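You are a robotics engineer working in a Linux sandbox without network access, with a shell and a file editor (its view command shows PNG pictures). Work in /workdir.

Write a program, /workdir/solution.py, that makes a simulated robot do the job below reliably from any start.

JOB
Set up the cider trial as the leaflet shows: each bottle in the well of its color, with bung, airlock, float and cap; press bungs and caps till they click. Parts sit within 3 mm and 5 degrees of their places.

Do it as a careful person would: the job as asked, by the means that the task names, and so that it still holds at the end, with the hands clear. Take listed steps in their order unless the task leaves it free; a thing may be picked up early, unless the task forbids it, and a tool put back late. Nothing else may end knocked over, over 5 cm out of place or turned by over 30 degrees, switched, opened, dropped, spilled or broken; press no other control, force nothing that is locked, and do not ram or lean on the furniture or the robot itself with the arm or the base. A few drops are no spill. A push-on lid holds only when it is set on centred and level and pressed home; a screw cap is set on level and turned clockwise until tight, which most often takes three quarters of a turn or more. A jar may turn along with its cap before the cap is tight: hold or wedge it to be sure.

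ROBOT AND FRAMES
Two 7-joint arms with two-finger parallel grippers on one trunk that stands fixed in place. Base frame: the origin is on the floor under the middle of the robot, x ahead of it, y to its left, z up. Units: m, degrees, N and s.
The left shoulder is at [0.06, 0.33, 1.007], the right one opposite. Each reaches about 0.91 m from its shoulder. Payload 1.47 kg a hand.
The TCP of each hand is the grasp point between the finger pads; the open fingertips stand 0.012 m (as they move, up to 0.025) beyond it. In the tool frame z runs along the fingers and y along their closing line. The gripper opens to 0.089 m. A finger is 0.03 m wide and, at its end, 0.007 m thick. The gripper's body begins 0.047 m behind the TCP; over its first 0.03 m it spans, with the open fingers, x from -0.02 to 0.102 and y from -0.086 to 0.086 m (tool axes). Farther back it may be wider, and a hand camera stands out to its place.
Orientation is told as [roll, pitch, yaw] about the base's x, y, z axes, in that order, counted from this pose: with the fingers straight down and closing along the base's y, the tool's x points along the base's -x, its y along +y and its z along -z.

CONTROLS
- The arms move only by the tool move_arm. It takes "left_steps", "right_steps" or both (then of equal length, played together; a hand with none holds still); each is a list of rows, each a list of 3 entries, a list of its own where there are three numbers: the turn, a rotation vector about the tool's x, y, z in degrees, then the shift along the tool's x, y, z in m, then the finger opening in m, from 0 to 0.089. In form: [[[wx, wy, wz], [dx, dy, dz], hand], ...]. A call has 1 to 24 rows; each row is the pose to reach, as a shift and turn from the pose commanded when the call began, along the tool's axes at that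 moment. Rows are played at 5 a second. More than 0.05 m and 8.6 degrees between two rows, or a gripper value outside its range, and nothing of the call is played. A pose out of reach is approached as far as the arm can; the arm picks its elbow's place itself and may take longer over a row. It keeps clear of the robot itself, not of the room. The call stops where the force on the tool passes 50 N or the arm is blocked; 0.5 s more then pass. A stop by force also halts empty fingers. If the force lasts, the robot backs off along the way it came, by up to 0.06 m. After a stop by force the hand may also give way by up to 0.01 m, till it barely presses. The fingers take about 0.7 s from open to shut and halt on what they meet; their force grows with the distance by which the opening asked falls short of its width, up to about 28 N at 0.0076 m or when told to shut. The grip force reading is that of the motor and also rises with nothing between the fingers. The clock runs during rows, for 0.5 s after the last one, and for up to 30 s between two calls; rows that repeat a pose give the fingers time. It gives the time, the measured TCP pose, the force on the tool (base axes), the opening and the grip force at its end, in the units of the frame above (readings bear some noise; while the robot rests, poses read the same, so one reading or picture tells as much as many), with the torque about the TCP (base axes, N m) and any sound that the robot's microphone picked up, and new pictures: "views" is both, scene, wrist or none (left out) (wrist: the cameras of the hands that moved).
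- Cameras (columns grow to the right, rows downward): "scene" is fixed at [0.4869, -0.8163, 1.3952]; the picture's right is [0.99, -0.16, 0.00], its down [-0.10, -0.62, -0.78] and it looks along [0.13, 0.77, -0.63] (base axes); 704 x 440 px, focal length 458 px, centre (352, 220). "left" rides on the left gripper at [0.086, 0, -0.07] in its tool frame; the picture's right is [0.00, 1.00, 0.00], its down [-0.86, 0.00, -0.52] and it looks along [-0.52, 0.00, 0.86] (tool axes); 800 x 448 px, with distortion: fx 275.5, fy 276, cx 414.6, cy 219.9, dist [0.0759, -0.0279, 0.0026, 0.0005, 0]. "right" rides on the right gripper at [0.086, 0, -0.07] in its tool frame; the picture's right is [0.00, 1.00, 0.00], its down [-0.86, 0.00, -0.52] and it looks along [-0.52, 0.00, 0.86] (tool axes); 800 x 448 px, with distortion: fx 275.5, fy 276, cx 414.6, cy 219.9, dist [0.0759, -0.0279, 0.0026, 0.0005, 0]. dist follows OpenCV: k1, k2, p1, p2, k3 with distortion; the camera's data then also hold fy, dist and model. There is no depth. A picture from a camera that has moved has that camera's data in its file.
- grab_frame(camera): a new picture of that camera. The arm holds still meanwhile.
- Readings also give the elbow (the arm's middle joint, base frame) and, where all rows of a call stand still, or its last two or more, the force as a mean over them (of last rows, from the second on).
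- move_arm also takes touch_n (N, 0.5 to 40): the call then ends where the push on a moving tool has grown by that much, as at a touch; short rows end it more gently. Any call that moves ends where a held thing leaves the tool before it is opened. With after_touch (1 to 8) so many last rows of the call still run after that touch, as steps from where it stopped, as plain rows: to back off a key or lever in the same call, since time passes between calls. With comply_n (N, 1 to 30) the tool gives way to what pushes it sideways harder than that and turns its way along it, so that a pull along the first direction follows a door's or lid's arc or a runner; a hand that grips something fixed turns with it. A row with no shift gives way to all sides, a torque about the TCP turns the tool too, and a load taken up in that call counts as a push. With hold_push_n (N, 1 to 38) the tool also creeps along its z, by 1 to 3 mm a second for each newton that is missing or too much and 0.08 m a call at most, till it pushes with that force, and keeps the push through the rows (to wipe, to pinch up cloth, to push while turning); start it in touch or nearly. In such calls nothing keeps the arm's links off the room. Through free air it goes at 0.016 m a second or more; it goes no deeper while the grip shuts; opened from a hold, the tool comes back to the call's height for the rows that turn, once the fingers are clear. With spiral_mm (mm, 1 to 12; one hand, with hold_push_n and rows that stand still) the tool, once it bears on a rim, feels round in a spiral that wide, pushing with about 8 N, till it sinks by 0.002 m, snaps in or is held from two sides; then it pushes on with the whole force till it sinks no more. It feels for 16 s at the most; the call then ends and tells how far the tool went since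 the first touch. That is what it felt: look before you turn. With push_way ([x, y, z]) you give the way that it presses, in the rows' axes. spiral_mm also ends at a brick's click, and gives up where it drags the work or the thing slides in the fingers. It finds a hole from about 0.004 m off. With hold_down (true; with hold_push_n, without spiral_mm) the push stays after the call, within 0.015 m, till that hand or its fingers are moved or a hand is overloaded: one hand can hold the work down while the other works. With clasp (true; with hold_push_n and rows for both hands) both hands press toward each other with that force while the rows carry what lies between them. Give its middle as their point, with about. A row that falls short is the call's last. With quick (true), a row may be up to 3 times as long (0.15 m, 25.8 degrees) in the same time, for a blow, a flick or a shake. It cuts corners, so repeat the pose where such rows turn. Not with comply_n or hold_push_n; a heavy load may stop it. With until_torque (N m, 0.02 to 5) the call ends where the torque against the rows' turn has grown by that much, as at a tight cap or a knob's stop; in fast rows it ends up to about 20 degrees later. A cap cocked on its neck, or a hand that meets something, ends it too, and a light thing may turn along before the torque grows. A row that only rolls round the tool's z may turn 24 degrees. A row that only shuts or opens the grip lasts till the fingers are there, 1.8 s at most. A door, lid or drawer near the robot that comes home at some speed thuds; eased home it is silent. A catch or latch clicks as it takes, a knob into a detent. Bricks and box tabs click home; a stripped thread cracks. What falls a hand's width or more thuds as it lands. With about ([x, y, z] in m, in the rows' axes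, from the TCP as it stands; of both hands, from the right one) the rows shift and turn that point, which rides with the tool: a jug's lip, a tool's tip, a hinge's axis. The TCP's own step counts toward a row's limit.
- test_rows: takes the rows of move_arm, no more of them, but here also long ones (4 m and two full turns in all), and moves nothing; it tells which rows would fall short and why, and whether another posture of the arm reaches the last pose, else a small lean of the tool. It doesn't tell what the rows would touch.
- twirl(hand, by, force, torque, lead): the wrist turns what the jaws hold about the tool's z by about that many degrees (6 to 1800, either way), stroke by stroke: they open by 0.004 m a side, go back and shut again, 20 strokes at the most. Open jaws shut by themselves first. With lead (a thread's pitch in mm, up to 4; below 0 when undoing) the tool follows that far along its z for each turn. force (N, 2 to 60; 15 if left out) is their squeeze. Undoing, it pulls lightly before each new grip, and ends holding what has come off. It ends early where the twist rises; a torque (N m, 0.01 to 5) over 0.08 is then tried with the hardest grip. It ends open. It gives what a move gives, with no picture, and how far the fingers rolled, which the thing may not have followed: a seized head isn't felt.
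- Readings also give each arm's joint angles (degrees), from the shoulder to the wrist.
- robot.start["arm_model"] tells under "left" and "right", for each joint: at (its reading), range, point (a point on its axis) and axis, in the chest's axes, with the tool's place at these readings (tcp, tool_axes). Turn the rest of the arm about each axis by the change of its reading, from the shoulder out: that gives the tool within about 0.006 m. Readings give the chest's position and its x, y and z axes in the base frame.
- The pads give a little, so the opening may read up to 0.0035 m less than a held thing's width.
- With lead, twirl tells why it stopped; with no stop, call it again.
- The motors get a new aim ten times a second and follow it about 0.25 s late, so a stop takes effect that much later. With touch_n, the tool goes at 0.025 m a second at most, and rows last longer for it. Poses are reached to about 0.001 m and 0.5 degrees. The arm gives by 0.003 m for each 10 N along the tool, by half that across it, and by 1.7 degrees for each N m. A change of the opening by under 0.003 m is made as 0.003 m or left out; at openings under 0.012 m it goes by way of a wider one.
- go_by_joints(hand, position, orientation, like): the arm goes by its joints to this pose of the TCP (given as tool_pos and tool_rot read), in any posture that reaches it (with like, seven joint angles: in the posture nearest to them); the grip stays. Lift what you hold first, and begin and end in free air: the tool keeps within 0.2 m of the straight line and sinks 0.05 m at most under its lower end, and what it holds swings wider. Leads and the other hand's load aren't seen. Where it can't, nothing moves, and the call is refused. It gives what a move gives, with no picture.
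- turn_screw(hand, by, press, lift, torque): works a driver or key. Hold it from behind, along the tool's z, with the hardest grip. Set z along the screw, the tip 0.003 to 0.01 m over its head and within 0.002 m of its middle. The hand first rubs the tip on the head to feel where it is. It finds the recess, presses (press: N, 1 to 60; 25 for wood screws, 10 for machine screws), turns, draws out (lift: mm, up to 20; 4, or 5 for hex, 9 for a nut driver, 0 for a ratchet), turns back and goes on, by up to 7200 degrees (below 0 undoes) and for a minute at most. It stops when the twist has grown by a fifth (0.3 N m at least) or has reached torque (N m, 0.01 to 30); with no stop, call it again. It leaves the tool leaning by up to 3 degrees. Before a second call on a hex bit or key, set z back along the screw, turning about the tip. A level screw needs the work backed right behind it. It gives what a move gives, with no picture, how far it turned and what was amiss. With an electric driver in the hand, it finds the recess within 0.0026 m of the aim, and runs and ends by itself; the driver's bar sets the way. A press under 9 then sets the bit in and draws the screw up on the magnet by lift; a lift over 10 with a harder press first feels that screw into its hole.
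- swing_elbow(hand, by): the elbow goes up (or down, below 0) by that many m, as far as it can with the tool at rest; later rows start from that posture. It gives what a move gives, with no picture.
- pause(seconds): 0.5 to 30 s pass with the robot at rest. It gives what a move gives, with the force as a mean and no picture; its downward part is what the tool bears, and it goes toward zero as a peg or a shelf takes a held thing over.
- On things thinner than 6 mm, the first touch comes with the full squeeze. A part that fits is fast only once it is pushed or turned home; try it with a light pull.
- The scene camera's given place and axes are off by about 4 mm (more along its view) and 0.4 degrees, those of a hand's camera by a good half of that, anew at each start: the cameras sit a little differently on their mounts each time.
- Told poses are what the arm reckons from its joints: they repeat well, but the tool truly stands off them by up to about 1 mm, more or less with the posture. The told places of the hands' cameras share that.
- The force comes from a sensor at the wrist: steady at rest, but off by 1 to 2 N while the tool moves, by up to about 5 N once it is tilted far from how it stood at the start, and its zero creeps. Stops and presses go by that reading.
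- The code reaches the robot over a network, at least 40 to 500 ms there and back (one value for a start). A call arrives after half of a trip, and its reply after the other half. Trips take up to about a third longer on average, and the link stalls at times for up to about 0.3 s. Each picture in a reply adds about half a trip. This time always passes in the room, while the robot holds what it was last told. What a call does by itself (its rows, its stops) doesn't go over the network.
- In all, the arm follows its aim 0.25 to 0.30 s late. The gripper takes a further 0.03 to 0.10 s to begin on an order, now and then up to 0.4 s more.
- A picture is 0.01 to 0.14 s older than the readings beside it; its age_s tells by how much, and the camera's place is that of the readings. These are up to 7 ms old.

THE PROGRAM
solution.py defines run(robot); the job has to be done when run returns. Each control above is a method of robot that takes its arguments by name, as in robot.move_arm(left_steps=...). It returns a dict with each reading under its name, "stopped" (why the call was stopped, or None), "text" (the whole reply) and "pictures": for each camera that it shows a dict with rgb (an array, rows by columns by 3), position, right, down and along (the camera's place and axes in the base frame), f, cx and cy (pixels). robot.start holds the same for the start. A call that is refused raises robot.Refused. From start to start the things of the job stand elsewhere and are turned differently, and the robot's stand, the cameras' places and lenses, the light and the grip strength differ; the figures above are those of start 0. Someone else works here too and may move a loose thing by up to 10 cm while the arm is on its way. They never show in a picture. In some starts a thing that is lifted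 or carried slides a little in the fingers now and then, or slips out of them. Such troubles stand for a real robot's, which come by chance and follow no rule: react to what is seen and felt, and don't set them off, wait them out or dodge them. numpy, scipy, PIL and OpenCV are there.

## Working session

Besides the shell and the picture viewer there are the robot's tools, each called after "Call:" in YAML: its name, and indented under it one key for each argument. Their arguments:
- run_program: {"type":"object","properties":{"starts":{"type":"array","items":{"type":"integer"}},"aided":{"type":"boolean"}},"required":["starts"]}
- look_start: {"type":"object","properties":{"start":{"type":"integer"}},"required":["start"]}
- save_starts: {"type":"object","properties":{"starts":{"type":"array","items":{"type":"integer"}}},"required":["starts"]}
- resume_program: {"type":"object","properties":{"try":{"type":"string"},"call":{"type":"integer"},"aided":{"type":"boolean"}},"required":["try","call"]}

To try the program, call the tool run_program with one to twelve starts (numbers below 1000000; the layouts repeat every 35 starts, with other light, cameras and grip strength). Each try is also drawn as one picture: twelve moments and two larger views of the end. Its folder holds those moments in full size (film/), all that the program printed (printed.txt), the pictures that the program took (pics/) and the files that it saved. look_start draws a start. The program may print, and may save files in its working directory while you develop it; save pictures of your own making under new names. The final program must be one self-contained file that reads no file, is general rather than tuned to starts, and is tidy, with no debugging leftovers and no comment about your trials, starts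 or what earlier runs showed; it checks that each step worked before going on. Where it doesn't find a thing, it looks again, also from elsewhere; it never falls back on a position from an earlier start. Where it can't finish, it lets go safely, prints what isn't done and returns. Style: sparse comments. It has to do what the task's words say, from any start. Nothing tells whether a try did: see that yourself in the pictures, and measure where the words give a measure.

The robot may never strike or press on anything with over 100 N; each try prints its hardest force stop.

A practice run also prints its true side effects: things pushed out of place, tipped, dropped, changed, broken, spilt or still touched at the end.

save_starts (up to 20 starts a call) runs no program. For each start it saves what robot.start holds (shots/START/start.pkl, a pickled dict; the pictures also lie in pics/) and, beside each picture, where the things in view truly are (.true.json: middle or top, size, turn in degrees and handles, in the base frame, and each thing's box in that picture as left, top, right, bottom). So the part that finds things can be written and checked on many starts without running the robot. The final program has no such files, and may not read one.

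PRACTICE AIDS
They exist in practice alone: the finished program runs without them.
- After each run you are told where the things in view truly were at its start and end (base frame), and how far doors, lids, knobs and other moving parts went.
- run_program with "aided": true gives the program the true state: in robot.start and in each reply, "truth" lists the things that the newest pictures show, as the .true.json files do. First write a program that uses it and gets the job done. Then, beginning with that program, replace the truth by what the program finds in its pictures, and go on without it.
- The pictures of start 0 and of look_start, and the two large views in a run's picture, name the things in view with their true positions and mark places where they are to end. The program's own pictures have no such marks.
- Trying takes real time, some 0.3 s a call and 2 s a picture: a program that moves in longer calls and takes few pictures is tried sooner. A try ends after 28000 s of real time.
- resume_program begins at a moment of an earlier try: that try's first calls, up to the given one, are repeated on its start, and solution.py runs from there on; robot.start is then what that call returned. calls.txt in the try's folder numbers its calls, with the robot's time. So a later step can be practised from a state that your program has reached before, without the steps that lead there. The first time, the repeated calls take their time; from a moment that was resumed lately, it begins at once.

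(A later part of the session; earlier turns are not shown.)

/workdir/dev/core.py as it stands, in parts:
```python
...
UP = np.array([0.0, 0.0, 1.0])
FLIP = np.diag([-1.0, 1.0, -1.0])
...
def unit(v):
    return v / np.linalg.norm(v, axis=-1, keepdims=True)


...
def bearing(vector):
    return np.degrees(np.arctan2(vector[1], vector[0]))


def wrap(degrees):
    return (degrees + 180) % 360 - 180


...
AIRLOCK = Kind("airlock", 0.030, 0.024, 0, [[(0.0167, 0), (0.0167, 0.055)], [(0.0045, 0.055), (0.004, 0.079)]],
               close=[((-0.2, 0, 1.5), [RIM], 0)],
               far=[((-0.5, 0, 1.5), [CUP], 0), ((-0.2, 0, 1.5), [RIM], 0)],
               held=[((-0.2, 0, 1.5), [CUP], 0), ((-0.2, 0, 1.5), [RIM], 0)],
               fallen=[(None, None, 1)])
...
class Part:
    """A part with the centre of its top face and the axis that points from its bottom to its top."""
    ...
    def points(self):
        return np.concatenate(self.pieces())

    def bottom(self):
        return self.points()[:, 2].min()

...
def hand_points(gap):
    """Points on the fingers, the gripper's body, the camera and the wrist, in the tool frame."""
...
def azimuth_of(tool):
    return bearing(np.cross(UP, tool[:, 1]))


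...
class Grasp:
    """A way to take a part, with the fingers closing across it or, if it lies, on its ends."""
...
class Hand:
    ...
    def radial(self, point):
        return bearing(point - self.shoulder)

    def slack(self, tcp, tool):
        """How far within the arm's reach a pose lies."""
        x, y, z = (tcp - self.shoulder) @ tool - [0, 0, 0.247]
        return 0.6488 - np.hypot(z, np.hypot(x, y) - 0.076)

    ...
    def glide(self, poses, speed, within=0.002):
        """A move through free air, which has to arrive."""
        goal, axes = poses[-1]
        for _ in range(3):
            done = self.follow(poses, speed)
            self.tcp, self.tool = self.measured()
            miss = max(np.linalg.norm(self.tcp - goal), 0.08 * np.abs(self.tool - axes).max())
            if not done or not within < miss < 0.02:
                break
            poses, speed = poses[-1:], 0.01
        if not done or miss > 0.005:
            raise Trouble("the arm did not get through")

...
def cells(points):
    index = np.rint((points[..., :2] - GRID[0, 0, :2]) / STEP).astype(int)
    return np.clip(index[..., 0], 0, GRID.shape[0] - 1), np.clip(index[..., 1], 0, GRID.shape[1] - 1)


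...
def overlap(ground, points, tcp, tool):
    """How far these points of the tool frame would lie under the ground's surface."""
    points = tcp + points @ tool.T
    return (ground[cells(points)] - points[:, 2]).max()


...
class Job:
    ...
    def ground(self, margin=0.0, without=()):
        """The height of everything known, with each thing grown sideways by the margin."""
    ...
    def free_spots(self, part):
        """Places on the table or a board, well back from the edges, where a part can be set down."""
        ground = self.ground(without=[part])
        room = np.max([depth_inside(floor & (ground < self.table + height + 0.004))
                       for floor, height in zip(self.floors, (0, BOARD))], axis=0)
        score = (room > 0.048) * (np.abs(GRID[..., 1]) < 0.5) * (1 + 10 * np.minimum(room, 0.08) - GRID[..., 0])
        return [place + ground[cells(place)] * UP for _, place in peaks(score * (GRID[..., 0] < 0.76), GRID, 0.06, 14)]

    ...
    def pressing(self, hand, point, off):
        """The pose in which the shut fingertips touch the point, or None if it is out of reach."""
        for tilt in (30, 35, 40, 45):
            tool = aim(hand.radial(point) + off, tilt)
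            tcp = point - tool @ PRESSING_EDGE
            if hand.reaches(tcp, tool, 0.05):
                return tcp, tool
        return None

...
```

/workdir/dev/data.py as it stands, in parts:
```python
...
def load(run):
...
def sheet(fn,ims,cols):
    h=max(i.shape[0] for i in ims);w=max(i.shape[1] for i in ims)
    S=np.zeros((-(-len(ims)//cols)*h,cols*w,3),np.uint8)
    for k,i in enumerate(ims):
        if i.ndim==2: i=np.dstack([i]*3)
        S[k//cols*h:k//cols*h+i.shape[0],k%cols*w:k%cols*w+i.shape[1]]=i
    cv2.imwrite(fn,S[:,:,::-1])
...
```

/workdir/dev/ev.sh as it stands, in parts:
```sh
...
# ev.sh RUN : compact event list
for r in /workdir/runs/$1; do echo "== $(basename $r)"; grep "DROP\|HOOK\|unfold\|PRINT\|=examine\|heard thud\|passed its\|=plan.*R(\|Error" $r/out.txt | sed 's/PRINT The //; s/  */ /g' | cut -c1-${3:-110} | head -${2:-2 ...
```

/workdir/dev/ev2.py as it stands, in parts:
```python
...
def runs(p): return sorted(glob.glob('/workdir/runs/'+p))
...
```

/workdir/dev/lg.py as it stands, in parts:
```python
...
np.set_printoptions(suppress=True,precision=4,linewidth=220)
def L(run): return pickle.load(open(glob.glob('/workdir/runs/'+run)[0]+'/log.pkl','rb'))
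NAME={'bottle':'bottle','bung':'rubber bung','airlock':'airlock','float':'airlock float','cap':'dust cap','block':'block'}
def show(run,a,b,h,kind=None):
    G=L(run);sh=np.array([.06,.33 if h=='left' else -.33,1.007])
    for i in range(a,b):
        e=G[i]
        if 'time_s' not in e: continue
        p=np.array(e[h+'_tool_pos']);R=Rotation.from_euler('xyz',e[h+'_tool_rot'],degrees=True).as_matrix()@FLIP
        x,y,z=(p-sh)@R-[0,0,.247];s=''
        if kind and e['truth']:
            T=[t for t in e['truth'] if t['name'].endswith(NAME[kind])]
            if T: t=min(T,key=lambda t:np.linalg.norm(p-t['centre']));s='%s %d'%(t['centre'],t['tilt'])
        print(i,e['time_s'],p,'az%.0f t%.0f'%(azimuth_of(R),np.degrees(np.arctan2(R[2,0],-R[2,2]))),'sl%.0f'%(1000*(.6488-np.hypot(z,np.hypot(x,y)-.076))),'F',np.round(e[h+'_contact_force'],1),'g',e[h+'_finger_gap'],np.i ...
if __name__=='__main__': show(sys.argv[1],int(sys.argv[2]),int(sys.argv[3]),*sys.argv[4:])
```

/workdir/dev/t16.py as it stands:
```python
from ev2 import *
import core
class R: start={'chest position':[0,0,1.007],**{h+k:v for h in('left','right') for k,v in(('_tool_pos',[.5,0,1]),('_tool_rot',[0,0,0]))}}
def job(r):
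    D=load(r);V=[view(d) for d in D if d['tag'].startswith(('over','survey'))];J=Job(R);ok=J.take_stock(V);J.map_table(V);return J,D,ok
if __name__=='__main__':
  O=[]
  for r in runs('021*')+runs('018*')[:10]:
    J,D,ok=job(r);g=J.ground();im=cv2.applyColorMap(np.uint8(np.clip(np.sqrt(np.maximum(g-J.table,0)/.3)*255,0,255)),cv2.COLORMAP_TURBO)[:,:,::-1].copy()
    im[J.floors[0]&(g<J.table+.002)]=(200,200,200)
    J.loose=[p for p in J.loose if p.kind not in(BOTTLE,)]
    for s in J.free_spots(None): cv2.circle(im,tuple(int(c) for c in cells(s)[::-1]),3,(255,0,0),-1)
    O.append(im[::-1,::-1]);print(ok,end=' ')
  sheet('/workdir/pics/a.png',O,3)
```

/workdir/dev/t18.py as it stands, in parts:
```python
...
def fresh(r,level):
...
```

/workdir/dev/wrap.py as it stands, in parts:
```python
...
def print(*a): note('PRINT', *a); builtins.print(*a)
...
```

```bash
cd /workdir/dev; cat > t28.py <<'E'
from t18 import *
O=[]
for r in runs('024*'):
    J=fresh(r,2);g=J.ground();im=cv2.applyColorMap(np.uint8(np.clip(np.sqrt(np.maximum(g-J.table,0)/.3)*255,0,255)),cv2.COLORMAP_TURBO)[:,:,::-1].copy()
    im[J.floors[0]&(g<J.table+.002)]=(200,200,200)
    for s in J.free_spots(None): cv2.circle(im,tuple(int(c) for c in cells(s)[::-1]),3,(255,0,0),-1)
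    if r.endswith('20'):
        p=Part(AIRLOCK,[0.736,-0.532,0.7568],unit(np.array([-.32,-.95,0])));im[cells(p.points())]=0;h=J.hands[1];g0=J.ground(0);g0=np.where(g0<p.bottom()+.005,np.minimum(g0,p.bottom()),g0)
        for a in bearing(p.axis)+np.arange(0,360,90):
            for t in(30,0,-30):
                G=Grasp(p,a,t,.01);print(round(wrap(a)),t,round(wrap(a-h.radial(G.tcp))),'slack %.3f %.3f overlap %.4f'%(h.slack(G.tcp,G.tool),h.slack(G.tcp+.08*UP,G.tool),overlap(g0,hand_points(G.gap),G.tcp,G.tool)))
    O.append(im[::-1,::-1])
sheet('/workdir/pics/a.png',O,2)
E
python t28.py
```

```text
-109 30 -94 slack -0.003 -0.006 overlap -0.0046
-109 0 -94 slack 0.018 0.012 overlap -0.0047
-109 -30 -93 slack 0.014 0.011 overlap -0.0030
-19 30 -5 slack 0.124 0.128 overlap 0.0009
-19 0 -5 slack 0.015 0.010 overlap 0.0004
-19 -30 -5 slack -0.115 -0.120 overlap -0.0041
71 30 86 slack 0.015 0.013 overlap -0.0046
71 0 86 slack 0.018 0.011 overlap -0.0047
71 -30 86 slack -0.003 -0.006 overlap -0.0025
161 30 175 slack -0.115 -0.120 overlap -0.0041
161 0 175 slack 0.019 0.014 overlap 0.0004
161 -30 175 slack 0.124 0.128 overlap 0.0009
```

View /workdir/pics/a.png

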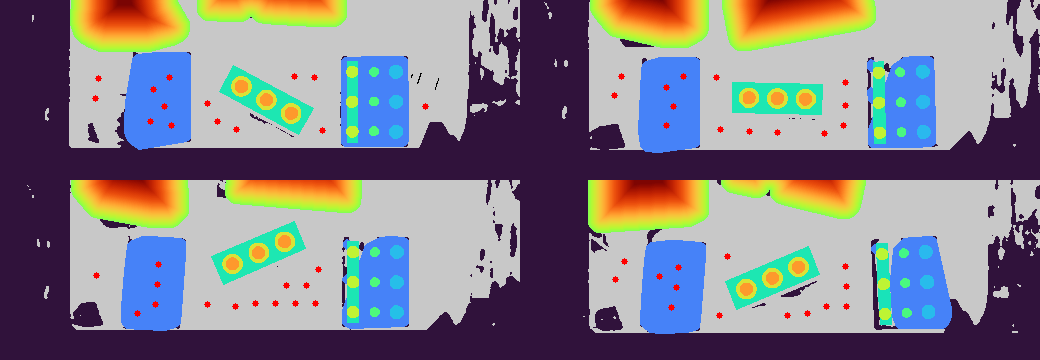

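```bash
cd /workdir/dev; cat > why.py <<'E'
from lg import *
import re
for r in sorted(glob.glob('/workdir/runs/'+sys.argv[1])):
    G=L(os.path.basename(r)) if 0 else pickle.load(open(r+'/log.pkl','rb'))
    T=[float(l.split()[0]) for l in open(r+'/out.txt') if 'did not get through' in l]
    for i,e in enumerate(G):
        K=[k for k in e if 'out of reach' in k]
        if K or e.get('time_s') in T:
            h=K[0].split()[0] if K else max(('left','right'),key=lambda h:np.abs(np.array(e[h+'_tool_pos'])-[.5,.48*(1 if h=='left' else -1),1.1]).max())
            R=Rotation.from_euler('xyz',e[h+'_tool_rot'],degrees=True).as_matrix()@FLIP
            print(r[-7:],i,e['time_s'],'FAIL'*(e['time_s'] in T),e['tag'],h,np.round(e[h+'_tool_pos'],2),'az%.0f t%.0f'%(azimuth_of(R),np.degrees(np.arctan2(R[2,0],-R[2,2]))),np.int32(e[h+'_joint angles']),re.sub(r'\(1 is.*?\)|^row.*?\(','',e[K[0]])[:90] if K else (e['stopped'] or '')[10:70])
E
python why.py '024*'; python lg.py 024_start21 195 210 left bung | cut -c1-170
```

```text
start21 208 430.5 FAIL insert bung left [ 0.69 -0.08  0.92] az-33 t30 [ 41  39 -11  80  11  31  -6] 
start21 244 516.5 FAIL insert bung right [ 0.69 -0.08  0.94] az22 t42 [ 18  22   2 113  -5   3   4] 
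start21 246 522.3 FAIL put_down bung right [ 0.58 -0.15  0.79] az19 t40 [ 23  27  -6 139  -5 -26   5] 
start21 292 622.2 FAIL insert bung left [ 0.68 -0.07  0.94] az-33 t67 [  57   37  -27   89  157   11 -142] 
start21 300 644.2 FAIL pick bung left [0.51 0.39 1.06] az10 t34 [ 165    4 -170  106  176  -43 -173] row 11: joint 3, 5 at its end ; short by 0.01 m and 1.0 degrees)
start21 302 646.6 FAIL search bung left [0.51 0.4  1.1 ] az12 t34 [ 164    3 -171   98  175  -51 -173] row 1: joint 3, 5, 7 at its end ; short by 0.007 m and 1.0 degrees)
start21 304 649.9  search bung left [0.5  0.47 1.1 ] az19 t30 [ 155   -1 -170   92  175  -56 -175] row 5: joint 3, 5, 7 at its end ; short by 0.011 m and 2.0 degrees)
start21 918 2031.7 FAIL  right [ 0.58 -0.21  0.8 ] az-47 t-16 [   0   81   58   24  136  -91 -113] row 2: joint 6 at its end ; short by 0.008 m and 3.0 degrees)
start21 962 2113.0   right [ 0.64 -0.41  0.8 ] az-62 t5 [ -16   80   63   28  113  -84 -109] row 4: the arm is stretched; short by 0.001 m and 3.0 degrees)
start21 963 2114.4 FAIL  right [ 0.63 -0.4   0.81] az-63 t3 [ -18   73   50   38  129  -79 -106] 
start24 341 891.1  insert bung left [0.52 0.16 0.91] az-24 t91 [  54    5  -35  160  174   76 -175] row 4: joint 5, 7 at its end ; short by 0.014 m and 3.0 degrees)
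start24 342 892.2  insert bung left [0.52 0.16 0.92] az-23 t91 [  54    5  -35  160  175   76 -175] row 1: joint 5, 7 at its end ; short by 0.005 m and 1.0 degrees)
start24 343 893.3 FAIL insert bung left [0.52 0.16 0.92] az-24 t91 [  53    4  -35  160  175   76 -175] row 1: joint 5, 7 at its end ; short by 0.004 m and 1.0 degrees)
195 408.9 [0.6539 0.0303 0.938 ] az-19 t30 sl160 F [0.6 0.4 0.1] g 0.0309 [ 47  23 -21 105   7  23   5] [0.654, 0.029, 0.907] 0  
196 411.3 [ 0.6444 -0.0493  0.9481] az-33 t30 sl130 F [ 0.5  0.  -0.2] g 0.0309 [ 43  27 -12  96  10  26  -6] [0.645, -0.05, 0.917] 0  
198 414.4 [ 0.689  -0.0798  0.9424] az-33 t31 sl80 F [-4.4  1.5  8.2] g 0.0304 [ 42  38 -12  80  12  31  -7] [0.689, -0.08, 0.912] 4  
199 415.6 [ 0.6894 -0.0796  0.9396] az-33 t31 sl79 F [-8.   2.9 13.5] g 0.0304 [ 42  38 -12  79  12  32  -7] [0.688, -0.079, 0.91] 2  
200 416.9 [ 0.6897 -0.0792  0.9376] az-32 t31 sl79 F [-11.8   4.3  17.2] g 0.0304 [ 42  38 -12  79  12  32  -6] [0.688, -0.079, 0.909] 2  
201 419.3 [ 0.6878 -0.0768  0.9281] az-32 t30 sl81 F [-6.1  3.   3.2] g 0.03 [ 42  39 -12  80  12  31  -6] [0.685, -0.076, 0.902] 16  row 9 (left hand): the force on the 
202 420.9 [ 0.6939 -0.0787  0.9433] az-32 t30 sl74 F [-0.1  0.5  0.6] g 0.03 [ 42  39 -12  78  11  33  -6] [0.691, -0.078, 0.917] 16  
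203 422.2 [ 0.69   -0.079   0.9448] az-33 t30 sl77 F [0.2 0.3 0.3] g 0.03 [ 42  38 -12  79  12  33  -6] [0.687, -0.078, 0.918] 16  
204 424.6 [ 0.6442 -0.0485  0.9485] az-33 t30 sl130 F [ 0.7 -0.1 -0.2] g 0.03 [ 44  26 -12  96  11  26  -7] [0.642, -0.048, 0.922] 16  
206 427.7 [ 0.6897 -0.0789  0.9472] az-33 t31 sl79 F [-6.   4.1 11.8] g 0.03 [ 41  37 -11  79  11  32  -6] [0.687, -0.078, 0.921] 17  
207 429.1 [ 0.6903 -0.0793  0.9471] az-33 t31 sl79 F [-9.6  5.8 24.1] g 0.0304 [ 41  37 -11  80  11  31  -7] [0.688, -0.079, 0.921] 17  
208 430.5 [ 0.6872 -0.0785  0.9224] az-33 t30 sl80 F [-11.4   6.   14.4] g 0.03 [ 41  39 -11  80  11  31  -6] [0.683, -0.076, 0.905] 74  
209 432.2 [ 0.6902 -0.0775  0.9483] az-33 t29 sl71 F [ 0.6 -0.3 -0.4] g 0.0296 [ 41  38 -11  76  10  36  -5] [0.685, -0.075, 0.931] 73  
```

```bash
cd /workdir; wc -l dev/v2.py dev/v3.py dev/m2.py solution.py; cat dev/build.sh; cat dev/hook_drop.py
```

```text
   533 dev/v2.py
    74 dev/v3.py
   822 dev/m2.py
  1529 solution.py
  2958 total
#!/bin/bash
# build.sh [dev [hook.py]] -> /workdir/solution.py
cd /workdir/dev
cat v2.py v3.py m2.py > core.py
if [ "$1" = dev ]; then cat core.py wrap.py $2 > ../solution.py; else cp core.py ../solution.py; fi
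python -m pyflakes ../solution.py 2>/dev/null; python -c "import ast;ast.parse(open('/workdir/solution.py').read())"
import random
P_DROP = {'bottle': 0.0, 'bung': .0, 'airlock': .25, 'float': .25, 'cap': .2}
P_TUMBLE = {'bottle': 0.0, 'bung': .3, 'airlock': .3, 'float': .5, 'cap': .6}
DROP = {'rng': None, 'left': None}
SEED = 1
_mount = Job.mount
def tumble(s, part, site):
    rng = DROP['rng']; near, _ = s.surroundings(part, site)
    hand = min(s.hands, key=lambda h: apart(h.shoulder, part.top))
    G = [g for _, g in s.grasps(hand, part, near[:1]) if g.tilt == (30 if part.kind is AIRLOCK else 60)]
    if not G or not s.pick(hand, part, G[0]): return
    ways = [(spot, aim(hand.radial(spot) + off, -42)) for spot in s.free_spots(part) for off in range(-100, 101, 20)]
    ways = [(p + .065 * UP, t) for p, t in ways if hand.reaches(p + .06 * UP, t, .08) and overlap(near[0], hand_points(.06), p + .05 * UP, t) < 0]
    s.travel(hand, *rng.choice(ways)); note('   DROP tumble', part.kind.name, hand.tcp.round(3))
    hand.let_go(hand.width + .02); hand.go(hand.tcp + .04 * UP)
def mount(s, part, site):
    if DROP['rng'] is None: DROP['rng'] = random.Random(int(s.robot.start['left_tool_pos'][0] * 1e4) + SEED)
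    rng = DROP['rng']; u = rng.random(); n = part.kind.name; DROP['left'] = None
    if part in s.loose and part.axis[2] > .99:
        if u < P_DROP[n]: DROP['left'] = rng.uniform(.02, .2)
        elif u < P_DROP[n] + P_TUMBLE[n]:
            try: tumble(s, part, site)
            except Trouble as e: note('HOOK trouble', e); s.recover(part)
    return _mount(s, part, site)
Job.mount = mount
_follow = Hand.follow
def follow(s, poses, speed, rest=2, **o):
    if s.load and DROP['left'] is not None and len(poses) > 8:
        k = next((i + 1 for i, p in enumerate(poses) if np.linalg.norm(p[0] - s.tcp) > DROP['left']), len(poses)); DROP['left'] = None
        _follow(s, poses[:k], speed, 0)
        load, s.load = s.load, None; note('   DROP', load.kind.name, s.tcp.round(3))
        s.gap = s.width + .02; s.play([(s.tcp, s.tool)] * 3)
        raise Trouble('dropped')
    return _follow(s, poses, speed, rest, **o)
Hand.follow = follow
print = lambda *a: note('PRINT', *a)
```

```bash
cd /workdir; cat dev/v2.py
```

```text
import contextlib
import itertools

import cv2
import numpy as np
from scipy.spatial.transform import Rotation

UP = np.array([0.0, 0.0, 1.0])
FLIP = np.diag([-1.0, 1.0, -1.0])
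BLUR = 0.3


def unit(v):
    return v / np.linalg.norm(v, axis=-1, keepdims=True)


def turn(vector):
    return Rotation.from_rotvec(vector).as_matrix()


def heading(azimuth):
    return np.array([np.cos(np.radians(azimuth)), np.sin(np.radians(azimuth)), 0.0])


def bearing(vector):
    return np.degrees(np.arctan2(vector[1], vector[0]))


def wrap(degrees):
    return (degrees + 180) % 360 - 180


def angle(a, b):
    return np.degrees(np.arccos(np.clip(a @ b, -1, 1)))


def apart(a, b):
    return np.linalg.norm((a - b)[..., :2], axis=-1)


def lean(axis):
    """The shortest turn that takes the vertical to this axis."""
    return turn(unit(np.cross(UP, axis) + [1e-9, 0, 0]) * np.radians(angle(UP, axis)))


def aim(azimuth, tilt):
    """Tool axes with the fingers leaning toward the azimuth and the camera on that side."""
    out, t = heading(azimuth), np.radians(tilt)
    z = out * np.sin(t) - UP * np.cos(t)
    x = out * np.cos(t) + UP * np.sin(t)
    return np.column_stack([x, np.cross(z, x), z])


def fingertip(gap):
    return 0.055 * np.cos(np.arcsin((gap / 2 - 0.009) / 0.055)) - 0.030


def box(xs, ys, zs):
    return np.array(list(itertools.product(xs, ys, zs)))


def sample(image, uv):
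    flat = np.float32(uv).reshape(-1, 2)
    rows = len(flat) // 1024 + 1
    grid = np.resize(flat, (rows, 1024, 2))
    out = cv2.remap(image, grid, None, cv2.INTER_LINEAR, borderMode=cv2.BORDER_REPLICATE)
    return out.reshape(rows * 1024, -1)[:len(flat)].reshape(uv.shape[:-1] + image.shape[2:])


class View:
    """A hand camera's picture, with the camera's pose corrected for its mount."""

    def __init__(self, picture, tcp, tool, gap, mount, gains):
        self.lens = picture
        self.tcp, self.tool, self.gap = tcp, tool, gap
        self.told = np.array([picture["right"], picture["down"], picture["along"]], float)
        self.place(mount)
        self.rgb = cv2.GaussianBlur(np.float32(picture["rgb"]), (0, 0), 0.7) * np.float32(gains)
        self.cache = {}
        self.open = np.zeros(self.rgb.shape[:2], np.float32)
        self.open[3:-40, 3:-3] = 1
        tip, inner = fingertip(gap), gap / 2 - 0.0005
        for side, (outer, near, far) in itertools.product((-1, 1), FINGER_PARTS):
            self.hide(tcp + box([-0.017, 0.017], [side * inner, side * (inner + outer)], [tip - near, tip - far]) @ tool.T)

    def place(self, mount):
        self.eye = np.array(self.lens["position"]) + mount[:3] @ self.told
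        self.axes = turn(mount[3:]) @ self.told

    def project(self, points):
        q = (points - self.eye) @ self.axes.T
        depth = np.maximum(q[..., 2], 0.01)
        x, y = np.clip(q[..., 0] / depth, -1.7, 1.7), np.clip(q[..., 1] / depth, -1.2, 1.2)
        k1, k2, p1, p2, k3 = self.lens["dist"]
        r = x * x + y * y
        g = 1 + r * (k1 + r * (k2 + r * k3))
        u = x * g + 2 * p1 * x * y + p2 * (r + 2 * x * x)
        v = y * g + 2 * p2 * x * y + p1 * (r + 2 * y * y)
        return np.stack([self.lens["f"] * u + self.lens["cx"], self.lens["fy"] * v + self.lens["cy"]], -1) - 0.5

    def hide(self, points):
        """Leaves the convex body with these corners out of the picture."""
        cv2.fillConvexPoly(self.open, cv2.convexHull(np.int32(self.project(points).round())), 0)

    def inside(self, uv):
        return sample(self.open, uv) > 0.9

    def shows(self, what):
        """How much each pixel looks like the named thing, from 0 to 1."""
        if what not in self.cache:
            red, green, blue = np.moveaxis(np.log(self.rgb + 6), 2, 0)
            self.cache[what] = np.float32(LOOKS[what](red - green, blue - green, self.rgb.max(2)))
        return self.cache[what]

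    def edges(self, mix):
        """The picture as one mix of its colours, or all three where mix is None."""
        if mix not in self.cache:
            root = np.sqrt(self.rgb + 10) / 6
            self.cache[mix] = root if mix is None else root @ np.float32(mix)
        return self.cache[mix]


def ramp(value, low, high):
    return np.clip((value - low) / (high - low), 0, 1)


LOOKS = {
    "finger": lambda r, b, v: ramp(v, 170, 30),
    "bung": lambda r, b, v: ramp(r, 0.3, 0.55) * ramp(r, 1.6, 1.25) * ramp(b, -0.5, -0.9) * ramp(v, 50, 100),
    "cap": lambda r, b, v: ramp(b - r, 0.4, 1.1) * ramp(b, 0.1, 0.35),
    "float": lambda r, b, v: ramp(np.hypot(r, b), 0.35, 0.15) * ramp(v, 100, 180),
    "airlock": lambda r, b, v: ramp(b - r, -0.45, -0.05) * ramp(b - r, 0.8, 0.5) * ramp(v, 80, 125),
    "bottle": lambda r, b, v: ramp(np.maximum(-b, np.abs(r)), 0.7, 1.1) * ramp(b, 0.2, 0.0),
    "wood": lambda r, b, v: ramp(np.hypot(r - 0.22, b + 0.42), 0.27, 0.17) * ramp(v, 70, 100),
    "block": lambda r, b, v: ramp(np.hypot(r + 0.05, b), 0.35, 0.18) * ramp(v, 70, 105),
}
FINGER_PARTS = ((0.009, -0.001, 0.018), (0.012, 0.012, 0.04), (0.04, 0.04, 0.07))


def rings(*circles):
    """Points on circles about the z axis, each given by its radius and its depth below the top."""
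    a = np.linspace(0, 2 * np.pi, 48, endpoint=False)
    return np.concatenate([np.c_[r * np.cos(a), r * np.sin(a), -depth + 0 * a] for r, depth in circles])


def outline(pieces, locate, solid):
    """Model points along the outlines of convex pieces, with their outward normals in the picture."""
    found, hulls = [], []
    for points in pieces:
        uv = locate(points)
        order = cv2.convexHull(np.float32(uv), returnPoints=False).ravel()
        order = np.r_[order, order[0]]
        steps = np.diff(uv[order], axis=0)
        along = np.r_[0, np.cumsum(np.linalg.norm(steps, axis=1))]
        at = np.linspace(0, along[-1], int(np.clip(along[-1] / 2.5, 24, 160)), endpoint=False)
        normals = unit(steps[:, ::-1] * [1, -1] + 1e-12)
        hulls.append((uv[order[:-1]], normals))
        found.append((np.stack([np.interp(at, along, c) for c in points[order].T], 1),
                      normals[np.searchsorted(along[1:-1], at, "right")]))
    for i, j in itertools.permutations(range(len(pieces) * abs(solid)), 2):
        corners, normals = hulls[j]
        clear = ((locate(found[i][0])[:, None] - corners) * normals).sum(2).max(1) * solid > 0
        found[i] = (found[i][0][clear], found[i][1][clear])
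    return np.concatenate([f[0] for f in found]), np.concatenate([f[1] for f in found])


def edge_profiles(image, uv, normals, reach):
    """Edge strength across an outline: a fall outward in a plain image, any change in a colour one."""
    offsets = np.arange(-reach - 1, reach + 1.1, 0.5)
    across = uv[:, None] + offsets[:, None] * normals[:, None]
    side = (normals[:, ::-1] * [1, -1])[:, None]
    values = sum(sample(image, across + k * side) for k in (-1, 0, 1)) / 3
    fall = values[:, :-4] - values[:, 4:]
    return np.linalg.norm(fall, axis=2) if fall.ndim == 3 else np.maximum(fall, 0)


def fit(sights, x, spread, search=0.0):
    """Moves a model onto the edges in several pictures.

    A sight is (image, trace, locate): trace(x) gives outline points and normals, locate(x, points) their
    pixels. The first two parameters are also searched that far. Returns x and the share of outline on an edge.
    """
    start, x, spread = np.array(x, float), np.array(x, float), np.array(spread, float)
    swell = np.zeros(len(sights))
    for width in ([None] if search else []) + [2.5, 1.5, 1.0, 1.0]:
        slopes, parts = [], []
        for k, (image, trace, locate) in enumerate(sights):
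            points, normals = trace(x)
            if len(points):
                uv = locate(x, points)
                moved = [locate(x + step, points) - uv for step in np.diag(spread) * 0.01]
                slopes.append(np.c_[np.einsum("knd,nd->nk", moved, normals) * 100,
                                    np.tile(np.eye(len(sights))[k] * BLUR, (len(uv), 1))])
                parts.append((image, uv + normals * swell[k] * BLUR, normals))
        if sum(map(len, slopes)) < 20:
            return x, 0.0
        slopes = np.concatenate(slopes)
        reach = 2 * width if width else np.ceil(search * np.abs(slopes[:, :2] / spread[:2]).sum(1).max()) + 1
        strength = np.concatenate([edge_profiles(*part, reach) for part in parts])
        rows, offsets = np.arange(len(strength)), np.arange(-reach, reach + 0.1, 0.5)
        if width is None:
            grid = np.linspace(-search, search, int(np.clip(1.5 * reach, 9, 45)))
            shifts = np.array(list(itertools.product(grid, grid)))
            columns = np.rint(2 * (reach + (shifts / spread[:2]) @ slopes[:, :2].T)).astype(int)
            votes = cv2.blur(np.minimum(strength, 0.3), (5, 1))[rows, columns].mean(1)
            x[:2] += shifts[votes.argmax()]
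            start = x.copy()
            continue
        peak = (strength * np.exp(-0.5 * (offsets / (1.5 * width)) ** 2))[:, 1:-1].argmax(1) + 1
        before, best, after = (strength[rows, peak + k] for k in (-1, 0, 1))
        bend = np.maximum(2 * best - before - after, 1e-6)
        miss = offsets[peak] + np.clip((after - before) / bend / 4, -0.5, 0.5)
        pull = np.r_[(start - x) / spread, -swell]
        step = np.zeros(len(pull))
        for _ in range(4):
            weighted = slopes.T * ramp(best, 0.03, 0.2) / (1 + ((miss - slopes @ step) / (0.7 * width)) ** 2) ** 2
            step = np.linalg.solve(weighted @ slopes + np.eye(len(pull)), weighted @ miss + pull)
        x += step[:len(x)] * spread
        swell += step[len(x):]
    return x, float(np.mean(ramp(best, 0.03, 0.1) * (np.abs(miss - slopes @ step) < 1.0)))


def finger_sight(view):
    tip, inner = fingertip(view.gap), view.gap / 2
    edges = (([-0.010, inner, tip - 0.0022], [0.010, inner, tip - 0.0022], [0, -1, 1]),
             ([-0.014, inner, tip - 0.007], [-0.014, inner, tip - 0.028], [-1, -1, 0]),
             ([0.015, inner + 0.003, tip - 0.0017], [0.015, inner + 0.006, tip - 0.0017], [0, 0, 1]),
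             ([0.015, inner + 0.0079, tip - 0.003], [0.015, inner + 0.0079, tip - 0.010], [0, 1, 0]))

    def locate(mount, points):
        view.place(mount)
        return view.project(view.tcp + points @ view.tool.T)

    def trace(mount):
        points, normals = [], []
        for side, (a, b, outward) in itertools.product((-1, 1), edges):
            line = np.linspace(a, b, 10) * [1, side, 1]
            ends = locate(mount, np.array([line[0], line[-1], line[0] + np.array(outward) * [0.001, 0.001 * side, 0.001]]))
            normal = unit((ends[1] - ends[0])[::-1] * [1, -1])
            points.append(line)
            normals.append([normal * np.sign(normal @ (ends[2] - ends[0]))] * len(line))
        return np.concatenate(points), np.concatenate(normals)

    return view.shows("finger"), trace, locate


def calibrate(views):
    """The camera's offset from its told place, from where it sees the open fingers."""
    sights = [finger_sight(view) for view in views]
    spread = [0.003, 0.003, 0.005, 0.0015, 0.0015, 0.003]
    return max((fit(sights, [0, 0, depth, 0, 0, 0], spread, 0.007) for depth in (-0.008, 0, 0.008)), key=lambda f: f[1])


def part_sight(view, image, pieces, solid, pose):
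    def locate(x, points):
        origin, axes = pose(x)
        return view.project(origin + points @ axes.T)

    def trace(x):
        points, normals = outline(pieces, lambda p: locate(x, p), solid)
        uv = locate(x, points)
        seen = view.inside(uv - 2 * normals) & view.inside(uv + 2 * normals)
        return points[seen], normals[seen]

    return image, trace, locate


class Kind:
    """A kind of part. Its shape is given in convex pieces, each as (radius, depth below the top) pairs.

    grip is how far the fingers reach down it, sink how far it goes into its seat and slope the angle of its
    axis when it lies. A sight names a mix of colours, the pieces whose edges show in it, and whether these
    hide each other (1), are seen through each other (-1) or neither (0).
    """

    def __init__(self, name, grip, sink, slope, shape, close, far=None, held=None, fallen=None, seated=None):
        self.name, self.grip, self.sink, self.slope = name, grip, sink, slope
        self.width, self.height = 2 * shape[0][0][0], shape[-1][-1][1]
        self.shape = [rings(*piece) for piece in shape]
        self.close, self.far, self.held, self.fallen, self.seated = (
            [(mix, [rings(*piece) for piece in pieces or shape], solid) for mix, pieces, solid in sights or close]
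            for sights in (close, far, held, fallen, seated))


MOUTH = ((1, 0.5, 0), [[(0.0121, 0.002)], [(0.0121, 0.021)]], -1)
GLASS = (None, [[(0.017, 0), (0.017, 0.008)], [(0.025, 0.04), (0.029, 0.058), (0.029, 0.103)]], 1)
BOTTLE = Kind("bottle", 0.022, 0.026, 0,
              [[(0.017, 0), (0.017, 0.04)], [(0.025, 0.04), (0.029, 0.058), (0.029, 0.135)]],
              close=[MOUTH], far=[(None, [[(0.025, 0.043), (0.029, 0.062), (0.029, 0.103)]], 0)],
              held=[MOUTH, GLASS], fallen=[MOUTH, GLASS])
BUNG = Kind("bung", 0.011, 0.016, 25, [[(0.018, 0), (0.018, 0.012)], [(0.0135, 0.012), (0.0104, 0.028)]],
            close=[((1, 0, -0.6), None, 1)])
CUP, RIM = [(0.0167, 0), (0.0167, 0.05)], [(0.0167, 0)]
AIRLOCK = Kind("airlock", 0.030, 0.024, 0, [[(0.0167, 0), (0.0167, 0.055)], [(0.0045, 0.055), (0.004, 0.079)]],
               close=[((-0.2, 0, 1.5), [RIM], 0)],
               far=[((-0.5, 0, 1.5), [CUP], 0), ((-0.2, 0, 1.5), [RIM], 0)],
               held=[((-0.2, 0, 1.5), [CUP], 0), ((-0.2, 0, 1.5), [RIM], 0)],
               fallen=[(None, None, 1)])
FLOAT = Kind("float", 0.014, 0.052, 0, [[(0.0131, 0), (0.0131, 0.042)]],
             close=[(None, None, 1)], far=[((0.5, 0.5, 0.5), None, 0)],
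             held=[(None, None, 1), (None, [[(0.0131, 0)]], 0)], seated=[(None, [[(0.012, 0)]], 0)])
CAP = Kind("cap", 0.0095, 0.008, 0, [[(0.0193, 0), (0.0193, 0.012)]], close=[((-1, 0, 1), None, 1)])
KINDS = [BOTTLE, BUNG, AIRLOCK, FLOAT, CAP]


class Part:
    """A part with the centre of its top face and the axis that points from its bottom to its top."""

    def __init__(self, kind, top, axis=UP):
        self.kind, self.top, self.axis, self.colour = kind, np.array(top), axis, np.zeros(2)

    @property
    def middle(self):
        return self.top - self.axis * self.kind.height / 2

    @property
    def body(self):
        """The middle of the piece by which the part is held."""
        return self.top + self.axis * self.kind.shape[0][-1, 2] / 2

    def flipped(self):
        return Part(self.kind, self.top - self.axis * self.kind.height, -self.axis)

    def move(self, pose):
        self.top, self.axis = pose.top, pose.axis

    def pieces(self):
        return [self.top + piece @ lean(self.axis).T for piece in self.kind.shape]

    def points(self):
        return np.concatenate(self.pieces())

    def bottom(self):
        return self.points()[:, 2].min()

    def summit(self):
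        return np.r_[self.middle[:2], self.points()[:, 2].max()]


def measure(part, views, sights, search=0.006, rise=0.003, swing=0.001):
    """The part's pose fitted to the pictures, and how well it fits. rise and swing tell how unsure it was."""
    axes = lean(part.axis)

    def pose(x):
        turned = axes @ turn([x[3], x[4], 0])
        return part.middle + x[:3] + turned[:, 2] * part.kind.height / 2, turned

    x, quality = fit([part_sight(view, view.edges(mix), pieces, solid, pose)
                      for view in views for mix, pieces, solid in sights],
                     np.zeros(5), [0.003, 0.003, rise, swing, swing], search)
    top, turned = pose(x)
    return Part(part.kind, top, turned[:, 2]), quality


def measure_held(part, view):
    """The same for a part between the fingers, where it can slide, pivot and be squashed."""
    kind, across = part.kind, view.tool[:, 1]
    axes = np.column_stack([np.cross(across, part.axis), across, part.axis])
    squash = -0.22 if kind is BUNG else 0.0

    def pose(x):
        turned = axes @ turn([0, x[3], 0])
        top = part.top + axes @ x[[0, 2, 1]] + (turned[:, 2] - part.axis) * kind.grip / 2
        return top, turned * [1, 1 + x[4], 1]

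    x, quality = fit([part_sight(view, view.edges(mix), pieces, solid, pose) for mix, pieces, solid in kind.held],
                     [0, 0, 0, 0, squash], [0.002, 0.001, 0.001, 0.03, 0.005 - squash / 2], 0.005)
    top, turned = pose(x)
    return Part(kind, top, turned[:, 2]), quality


STEP = 0.003


def grid(step):
    xs, ys = np.arange(0.45, 0.99, step), np.arange(-0.78, 0.78, step)
    return np.stack(np.meshgrid(xs, ys, [0.0], indexing="ij"), -1)[:, :, 0]


GRID = grid(STEP)


def layer(view, what, z):
    """A picture's likeness to the named thing over the grid at height z, and which cells it shows."""
    uv = view.project(GRID + np.multiply.outer(z, UP))
    return sample(view.shows(what), uv), np.float32(view.inside(uv))


def disc(radius):
    r = np.arange(-np.ceil(radius / STEP), np.ceil(radius / STEP) + 1) * STEP
    return np.float32(ramp(np.hypot(r[:, None], r), radius + STEP / 2, radius - STEP / 2))


def peaks(score, cells, spacing, count):
    found = []
    while len(found) < count and score.max() > 0.15:
        best = cells[np.unravel_index(score.argmax(), score.shape)]
        found.append((float(score.max()), best))
        score = score * (apart(cells, best) > spacing)
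    return found


def spots(views, what, radius, heights, count=10, possible=1):
    """Likely places of round things of a colour, best first, as (score, place)."""
    total, weight = 0, 0
    for view, z in itertools.product(views, heights):
        colour, seen = layer(view, what, z)
        (core, near), (wide, far) = ([cv2.filter2D(a, -1, disc(r)) for a in (colour * seen, seen)]
                                     for r in (radius, radius + 0.012))
        share = (near / disc(radius).sum()) ** 2
        total = total + share * (core / (near + 1e-3) - 0.8 * (wide - core) / np.maximum(far - near, 1))
        weight = weight + share
    return peaks(possible * total / (weight + 0.3), GRID, 2 * radius, count)


def rims(views, radius, z, count=14):
    """Likely places of level circles of any colour, best first, as (score, place)."""
    cells, r = grid(STEP / 2), np.arange(-16, 17) * STEP / 2
    around = r[:, None] + 1j * r
    ring = np.exp(-0.5 * ((np.abs(around) - radius) / 0.0015) ** 2 + 2j * np.angle(around))
    ring /= np.abs(ring).sum()
    total, weight = 0, 0
    for view in views:
        uv = view.project(cells + z * UP)
        seen = np.float32(view.inside(uv))
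        dx, dy = np.gradient(sample(view.edges((-0.2, 0, 1.5)), uv))
        scale = seen / (dx * dx + dy * dy + 0.02 ** 2)
        votes = cv2.filter2D((dx * dx - dy * dy) * scale, -1, ring.real) + cv2.filter2D(2 * dx * dy * scale, -1, ring.imag)
        share = cv2.filter2D(seen, -1, np.abs(ring)) * (0.3 / np.linalg.norm(cells + z * UP - view.eye, axis=2)) ** 4
        total, weight = total + votes * share, weight + share
    return peaks(total / (weight + 0.2), cells, 0.02, count)


def find_standing(kind, views, floor, others):
    """Parts of a kind that stand upright on this floor, away from the others, likeliest first."""
    top, radius = floor + kind.height, kind.width / 2
    if kind is AIRLOCK:
        places = rims(views, 0.016, top)
    elif kind is BOTTLE:
        places = spots(views, "bottle", 0.025, floor + np.array([0.02, 0.05, 0.08]))
    else:
        places = spots(views, kind.name, radius - 0.001, floor + kind.height * np.array([0.5, 0.85]))
    found = []
    for score, place in places:
        part, quality = measure(Part(kind, place + top * UP), views, kind.far, 0.018 if kind is BOTTLE else 0.7 * radius)
        if quality > 0.3:
            found.append((quality * score ** 0.5, part))
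    chosen = []
    for _, part in sorted(found, key=lambda f: -f[0]):
        if all(apart(part.top, other.top) > 0.03 for other in others + chosen):
            chosen.append(part)
    return chosen


BLOCK_SIZE = np.array([0.27, 0.09, 0.035])
WELLS = np.outer([-1, 0, 1], [0.085, 0, 0])
WELL_RADIUS = 0.0295


def block_pose(x):
    return x[:3], turn(x[3] * UP)


def block_corners(x, margin=0.0):
    origin, axes = block_pose(x)
    length, width = BLOCK_SIZE[:2] / 2 + margin
    return origin + box([-length, length], [-width, width], [0, -BLOCK_SIZE[2]]) @ axes.T


def fit_block(views, x, search, spread):
    slab = box([-0.135, 0.135], [-0.045, 0.045], [0.0])
    mouths = [well + rings((WELL_RADIUS, 0)) for well in WELLS]
    return fit([part_sight(view, view.edges(mix), pieces, 0, block_pose)
                for view in views for mix, pieces in (((-0.6, -0.6, -0.6), mouths), (None, [slab]))], x, spread, search)


def find_block(views, z):
    layers = [layer(view, "block", z) for view in views]
    grey = sum(colour * seen for colour, seen in layers) / (sum(seen for _, seen in layers) + 0.01)
    r = np.arange(-54, 55) * STEP
    around = np.stack(np.meshgrid(r, r, [0.0], indexing="ij"), -1)[:, :, 0]
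    guesses = []
    for yaw in np.radians(np.arange(0, 180, 3)):
        local = around @ turn(yaw * UP)
        beyond = (np.abs(local) - BLOCK_SIZE / 2)[..., :2].max(2)
        solid = (beyond < 0) & (np.linalg.norm(local[:, :, None] - WELLS, axis=3).min(2) > WELL_RADIUS)
        bare = ~solid & (beyond < 0.018)
        score = cv2.filter2D(grey, -1, np.float32(solid / solid.sum() - bare / bare.sum()))
        guesses.append((score.max(), [*GRID[np.unravel_index(score.argmax(), score.shape)][:2], z, yaw]))
    guess = max(guesses, key=lambda g: g[0])[1]
    x, _ = fit_block(views, guess, 0.008, [0.004, 0.004, 0.006, 0.03])
    return fit_block(views, x, 0, [0.004, 0.004, 0.006, 0.03])


def tint(colours):
    """The hue that the more vivid of these colours share, as a vector whose length tells how vivid they are."""
    share = colours / (colours.max(1, keepdims=True) + 10)
    hues = share @ np.array([[1, 0], [-0.5, 0.866], [-0.5, -0.866]])
    vivid = np.linalg.norm(hues, axis=1)
    return np.median(hues[vivid >= np.median(vivid)], axis=0) if len(hues) else np.zeros(2)


def colours_at(view, points):
    uv = view.project(points)
    return sample(view.rgb, uv)[view.inside(uv)]


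def well_tints(views, block):
    """The colour of the strip beside each well; the strips lie along one edge of the block."""
    origin, axes = block_pose(block)
    sides = []
    for side in (-0.039, 0.039):
        strip = box(np.linspace(-0.016, 0.016, 9), [side - 0.002, side + 0.002], [0.0])
        sides.append([tint(np.concatenate([colours_at(view, origin + (well + strip) @ axes.T) for view in views]))
                      for well in WELLS])
    return max(sides, key=lambda tints: np.linalg.norm(tints, axis=1).sum())


def label_tint(views, top, others):
    """The colour of a bottle's label, from the pictures that show it from the side."""
    colours = [np.zeros((0, 3))]
    for view in views:
        toward = (view.eye - top)[:2]
        band = np.array([top + 0.029 * heading(bearing(toward) + a) - depth * UP
                         for a in range(-40, 41, 10) for depth in (0.075, 0.083, 0.091, 0.097)])
        rays = view.eye - band
        clear = np.full(len(band), np.linalg.norm(toward) > 0.4 * rays[0, 2])
        for other, z in itertools.product(others, np.arange(0, 0.1, 0.01)):
            passing = band + rays * (other[2] - z - band[:, 2:]) / rays[:, 2:]
            clear &= np.linalg.norm((passing - other)[:, :2], axis=1) > 0.032
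        if clear.any():
            colours.append(colours_at(view, band[clear]))
    return tint(np.concatenate(colours))
```

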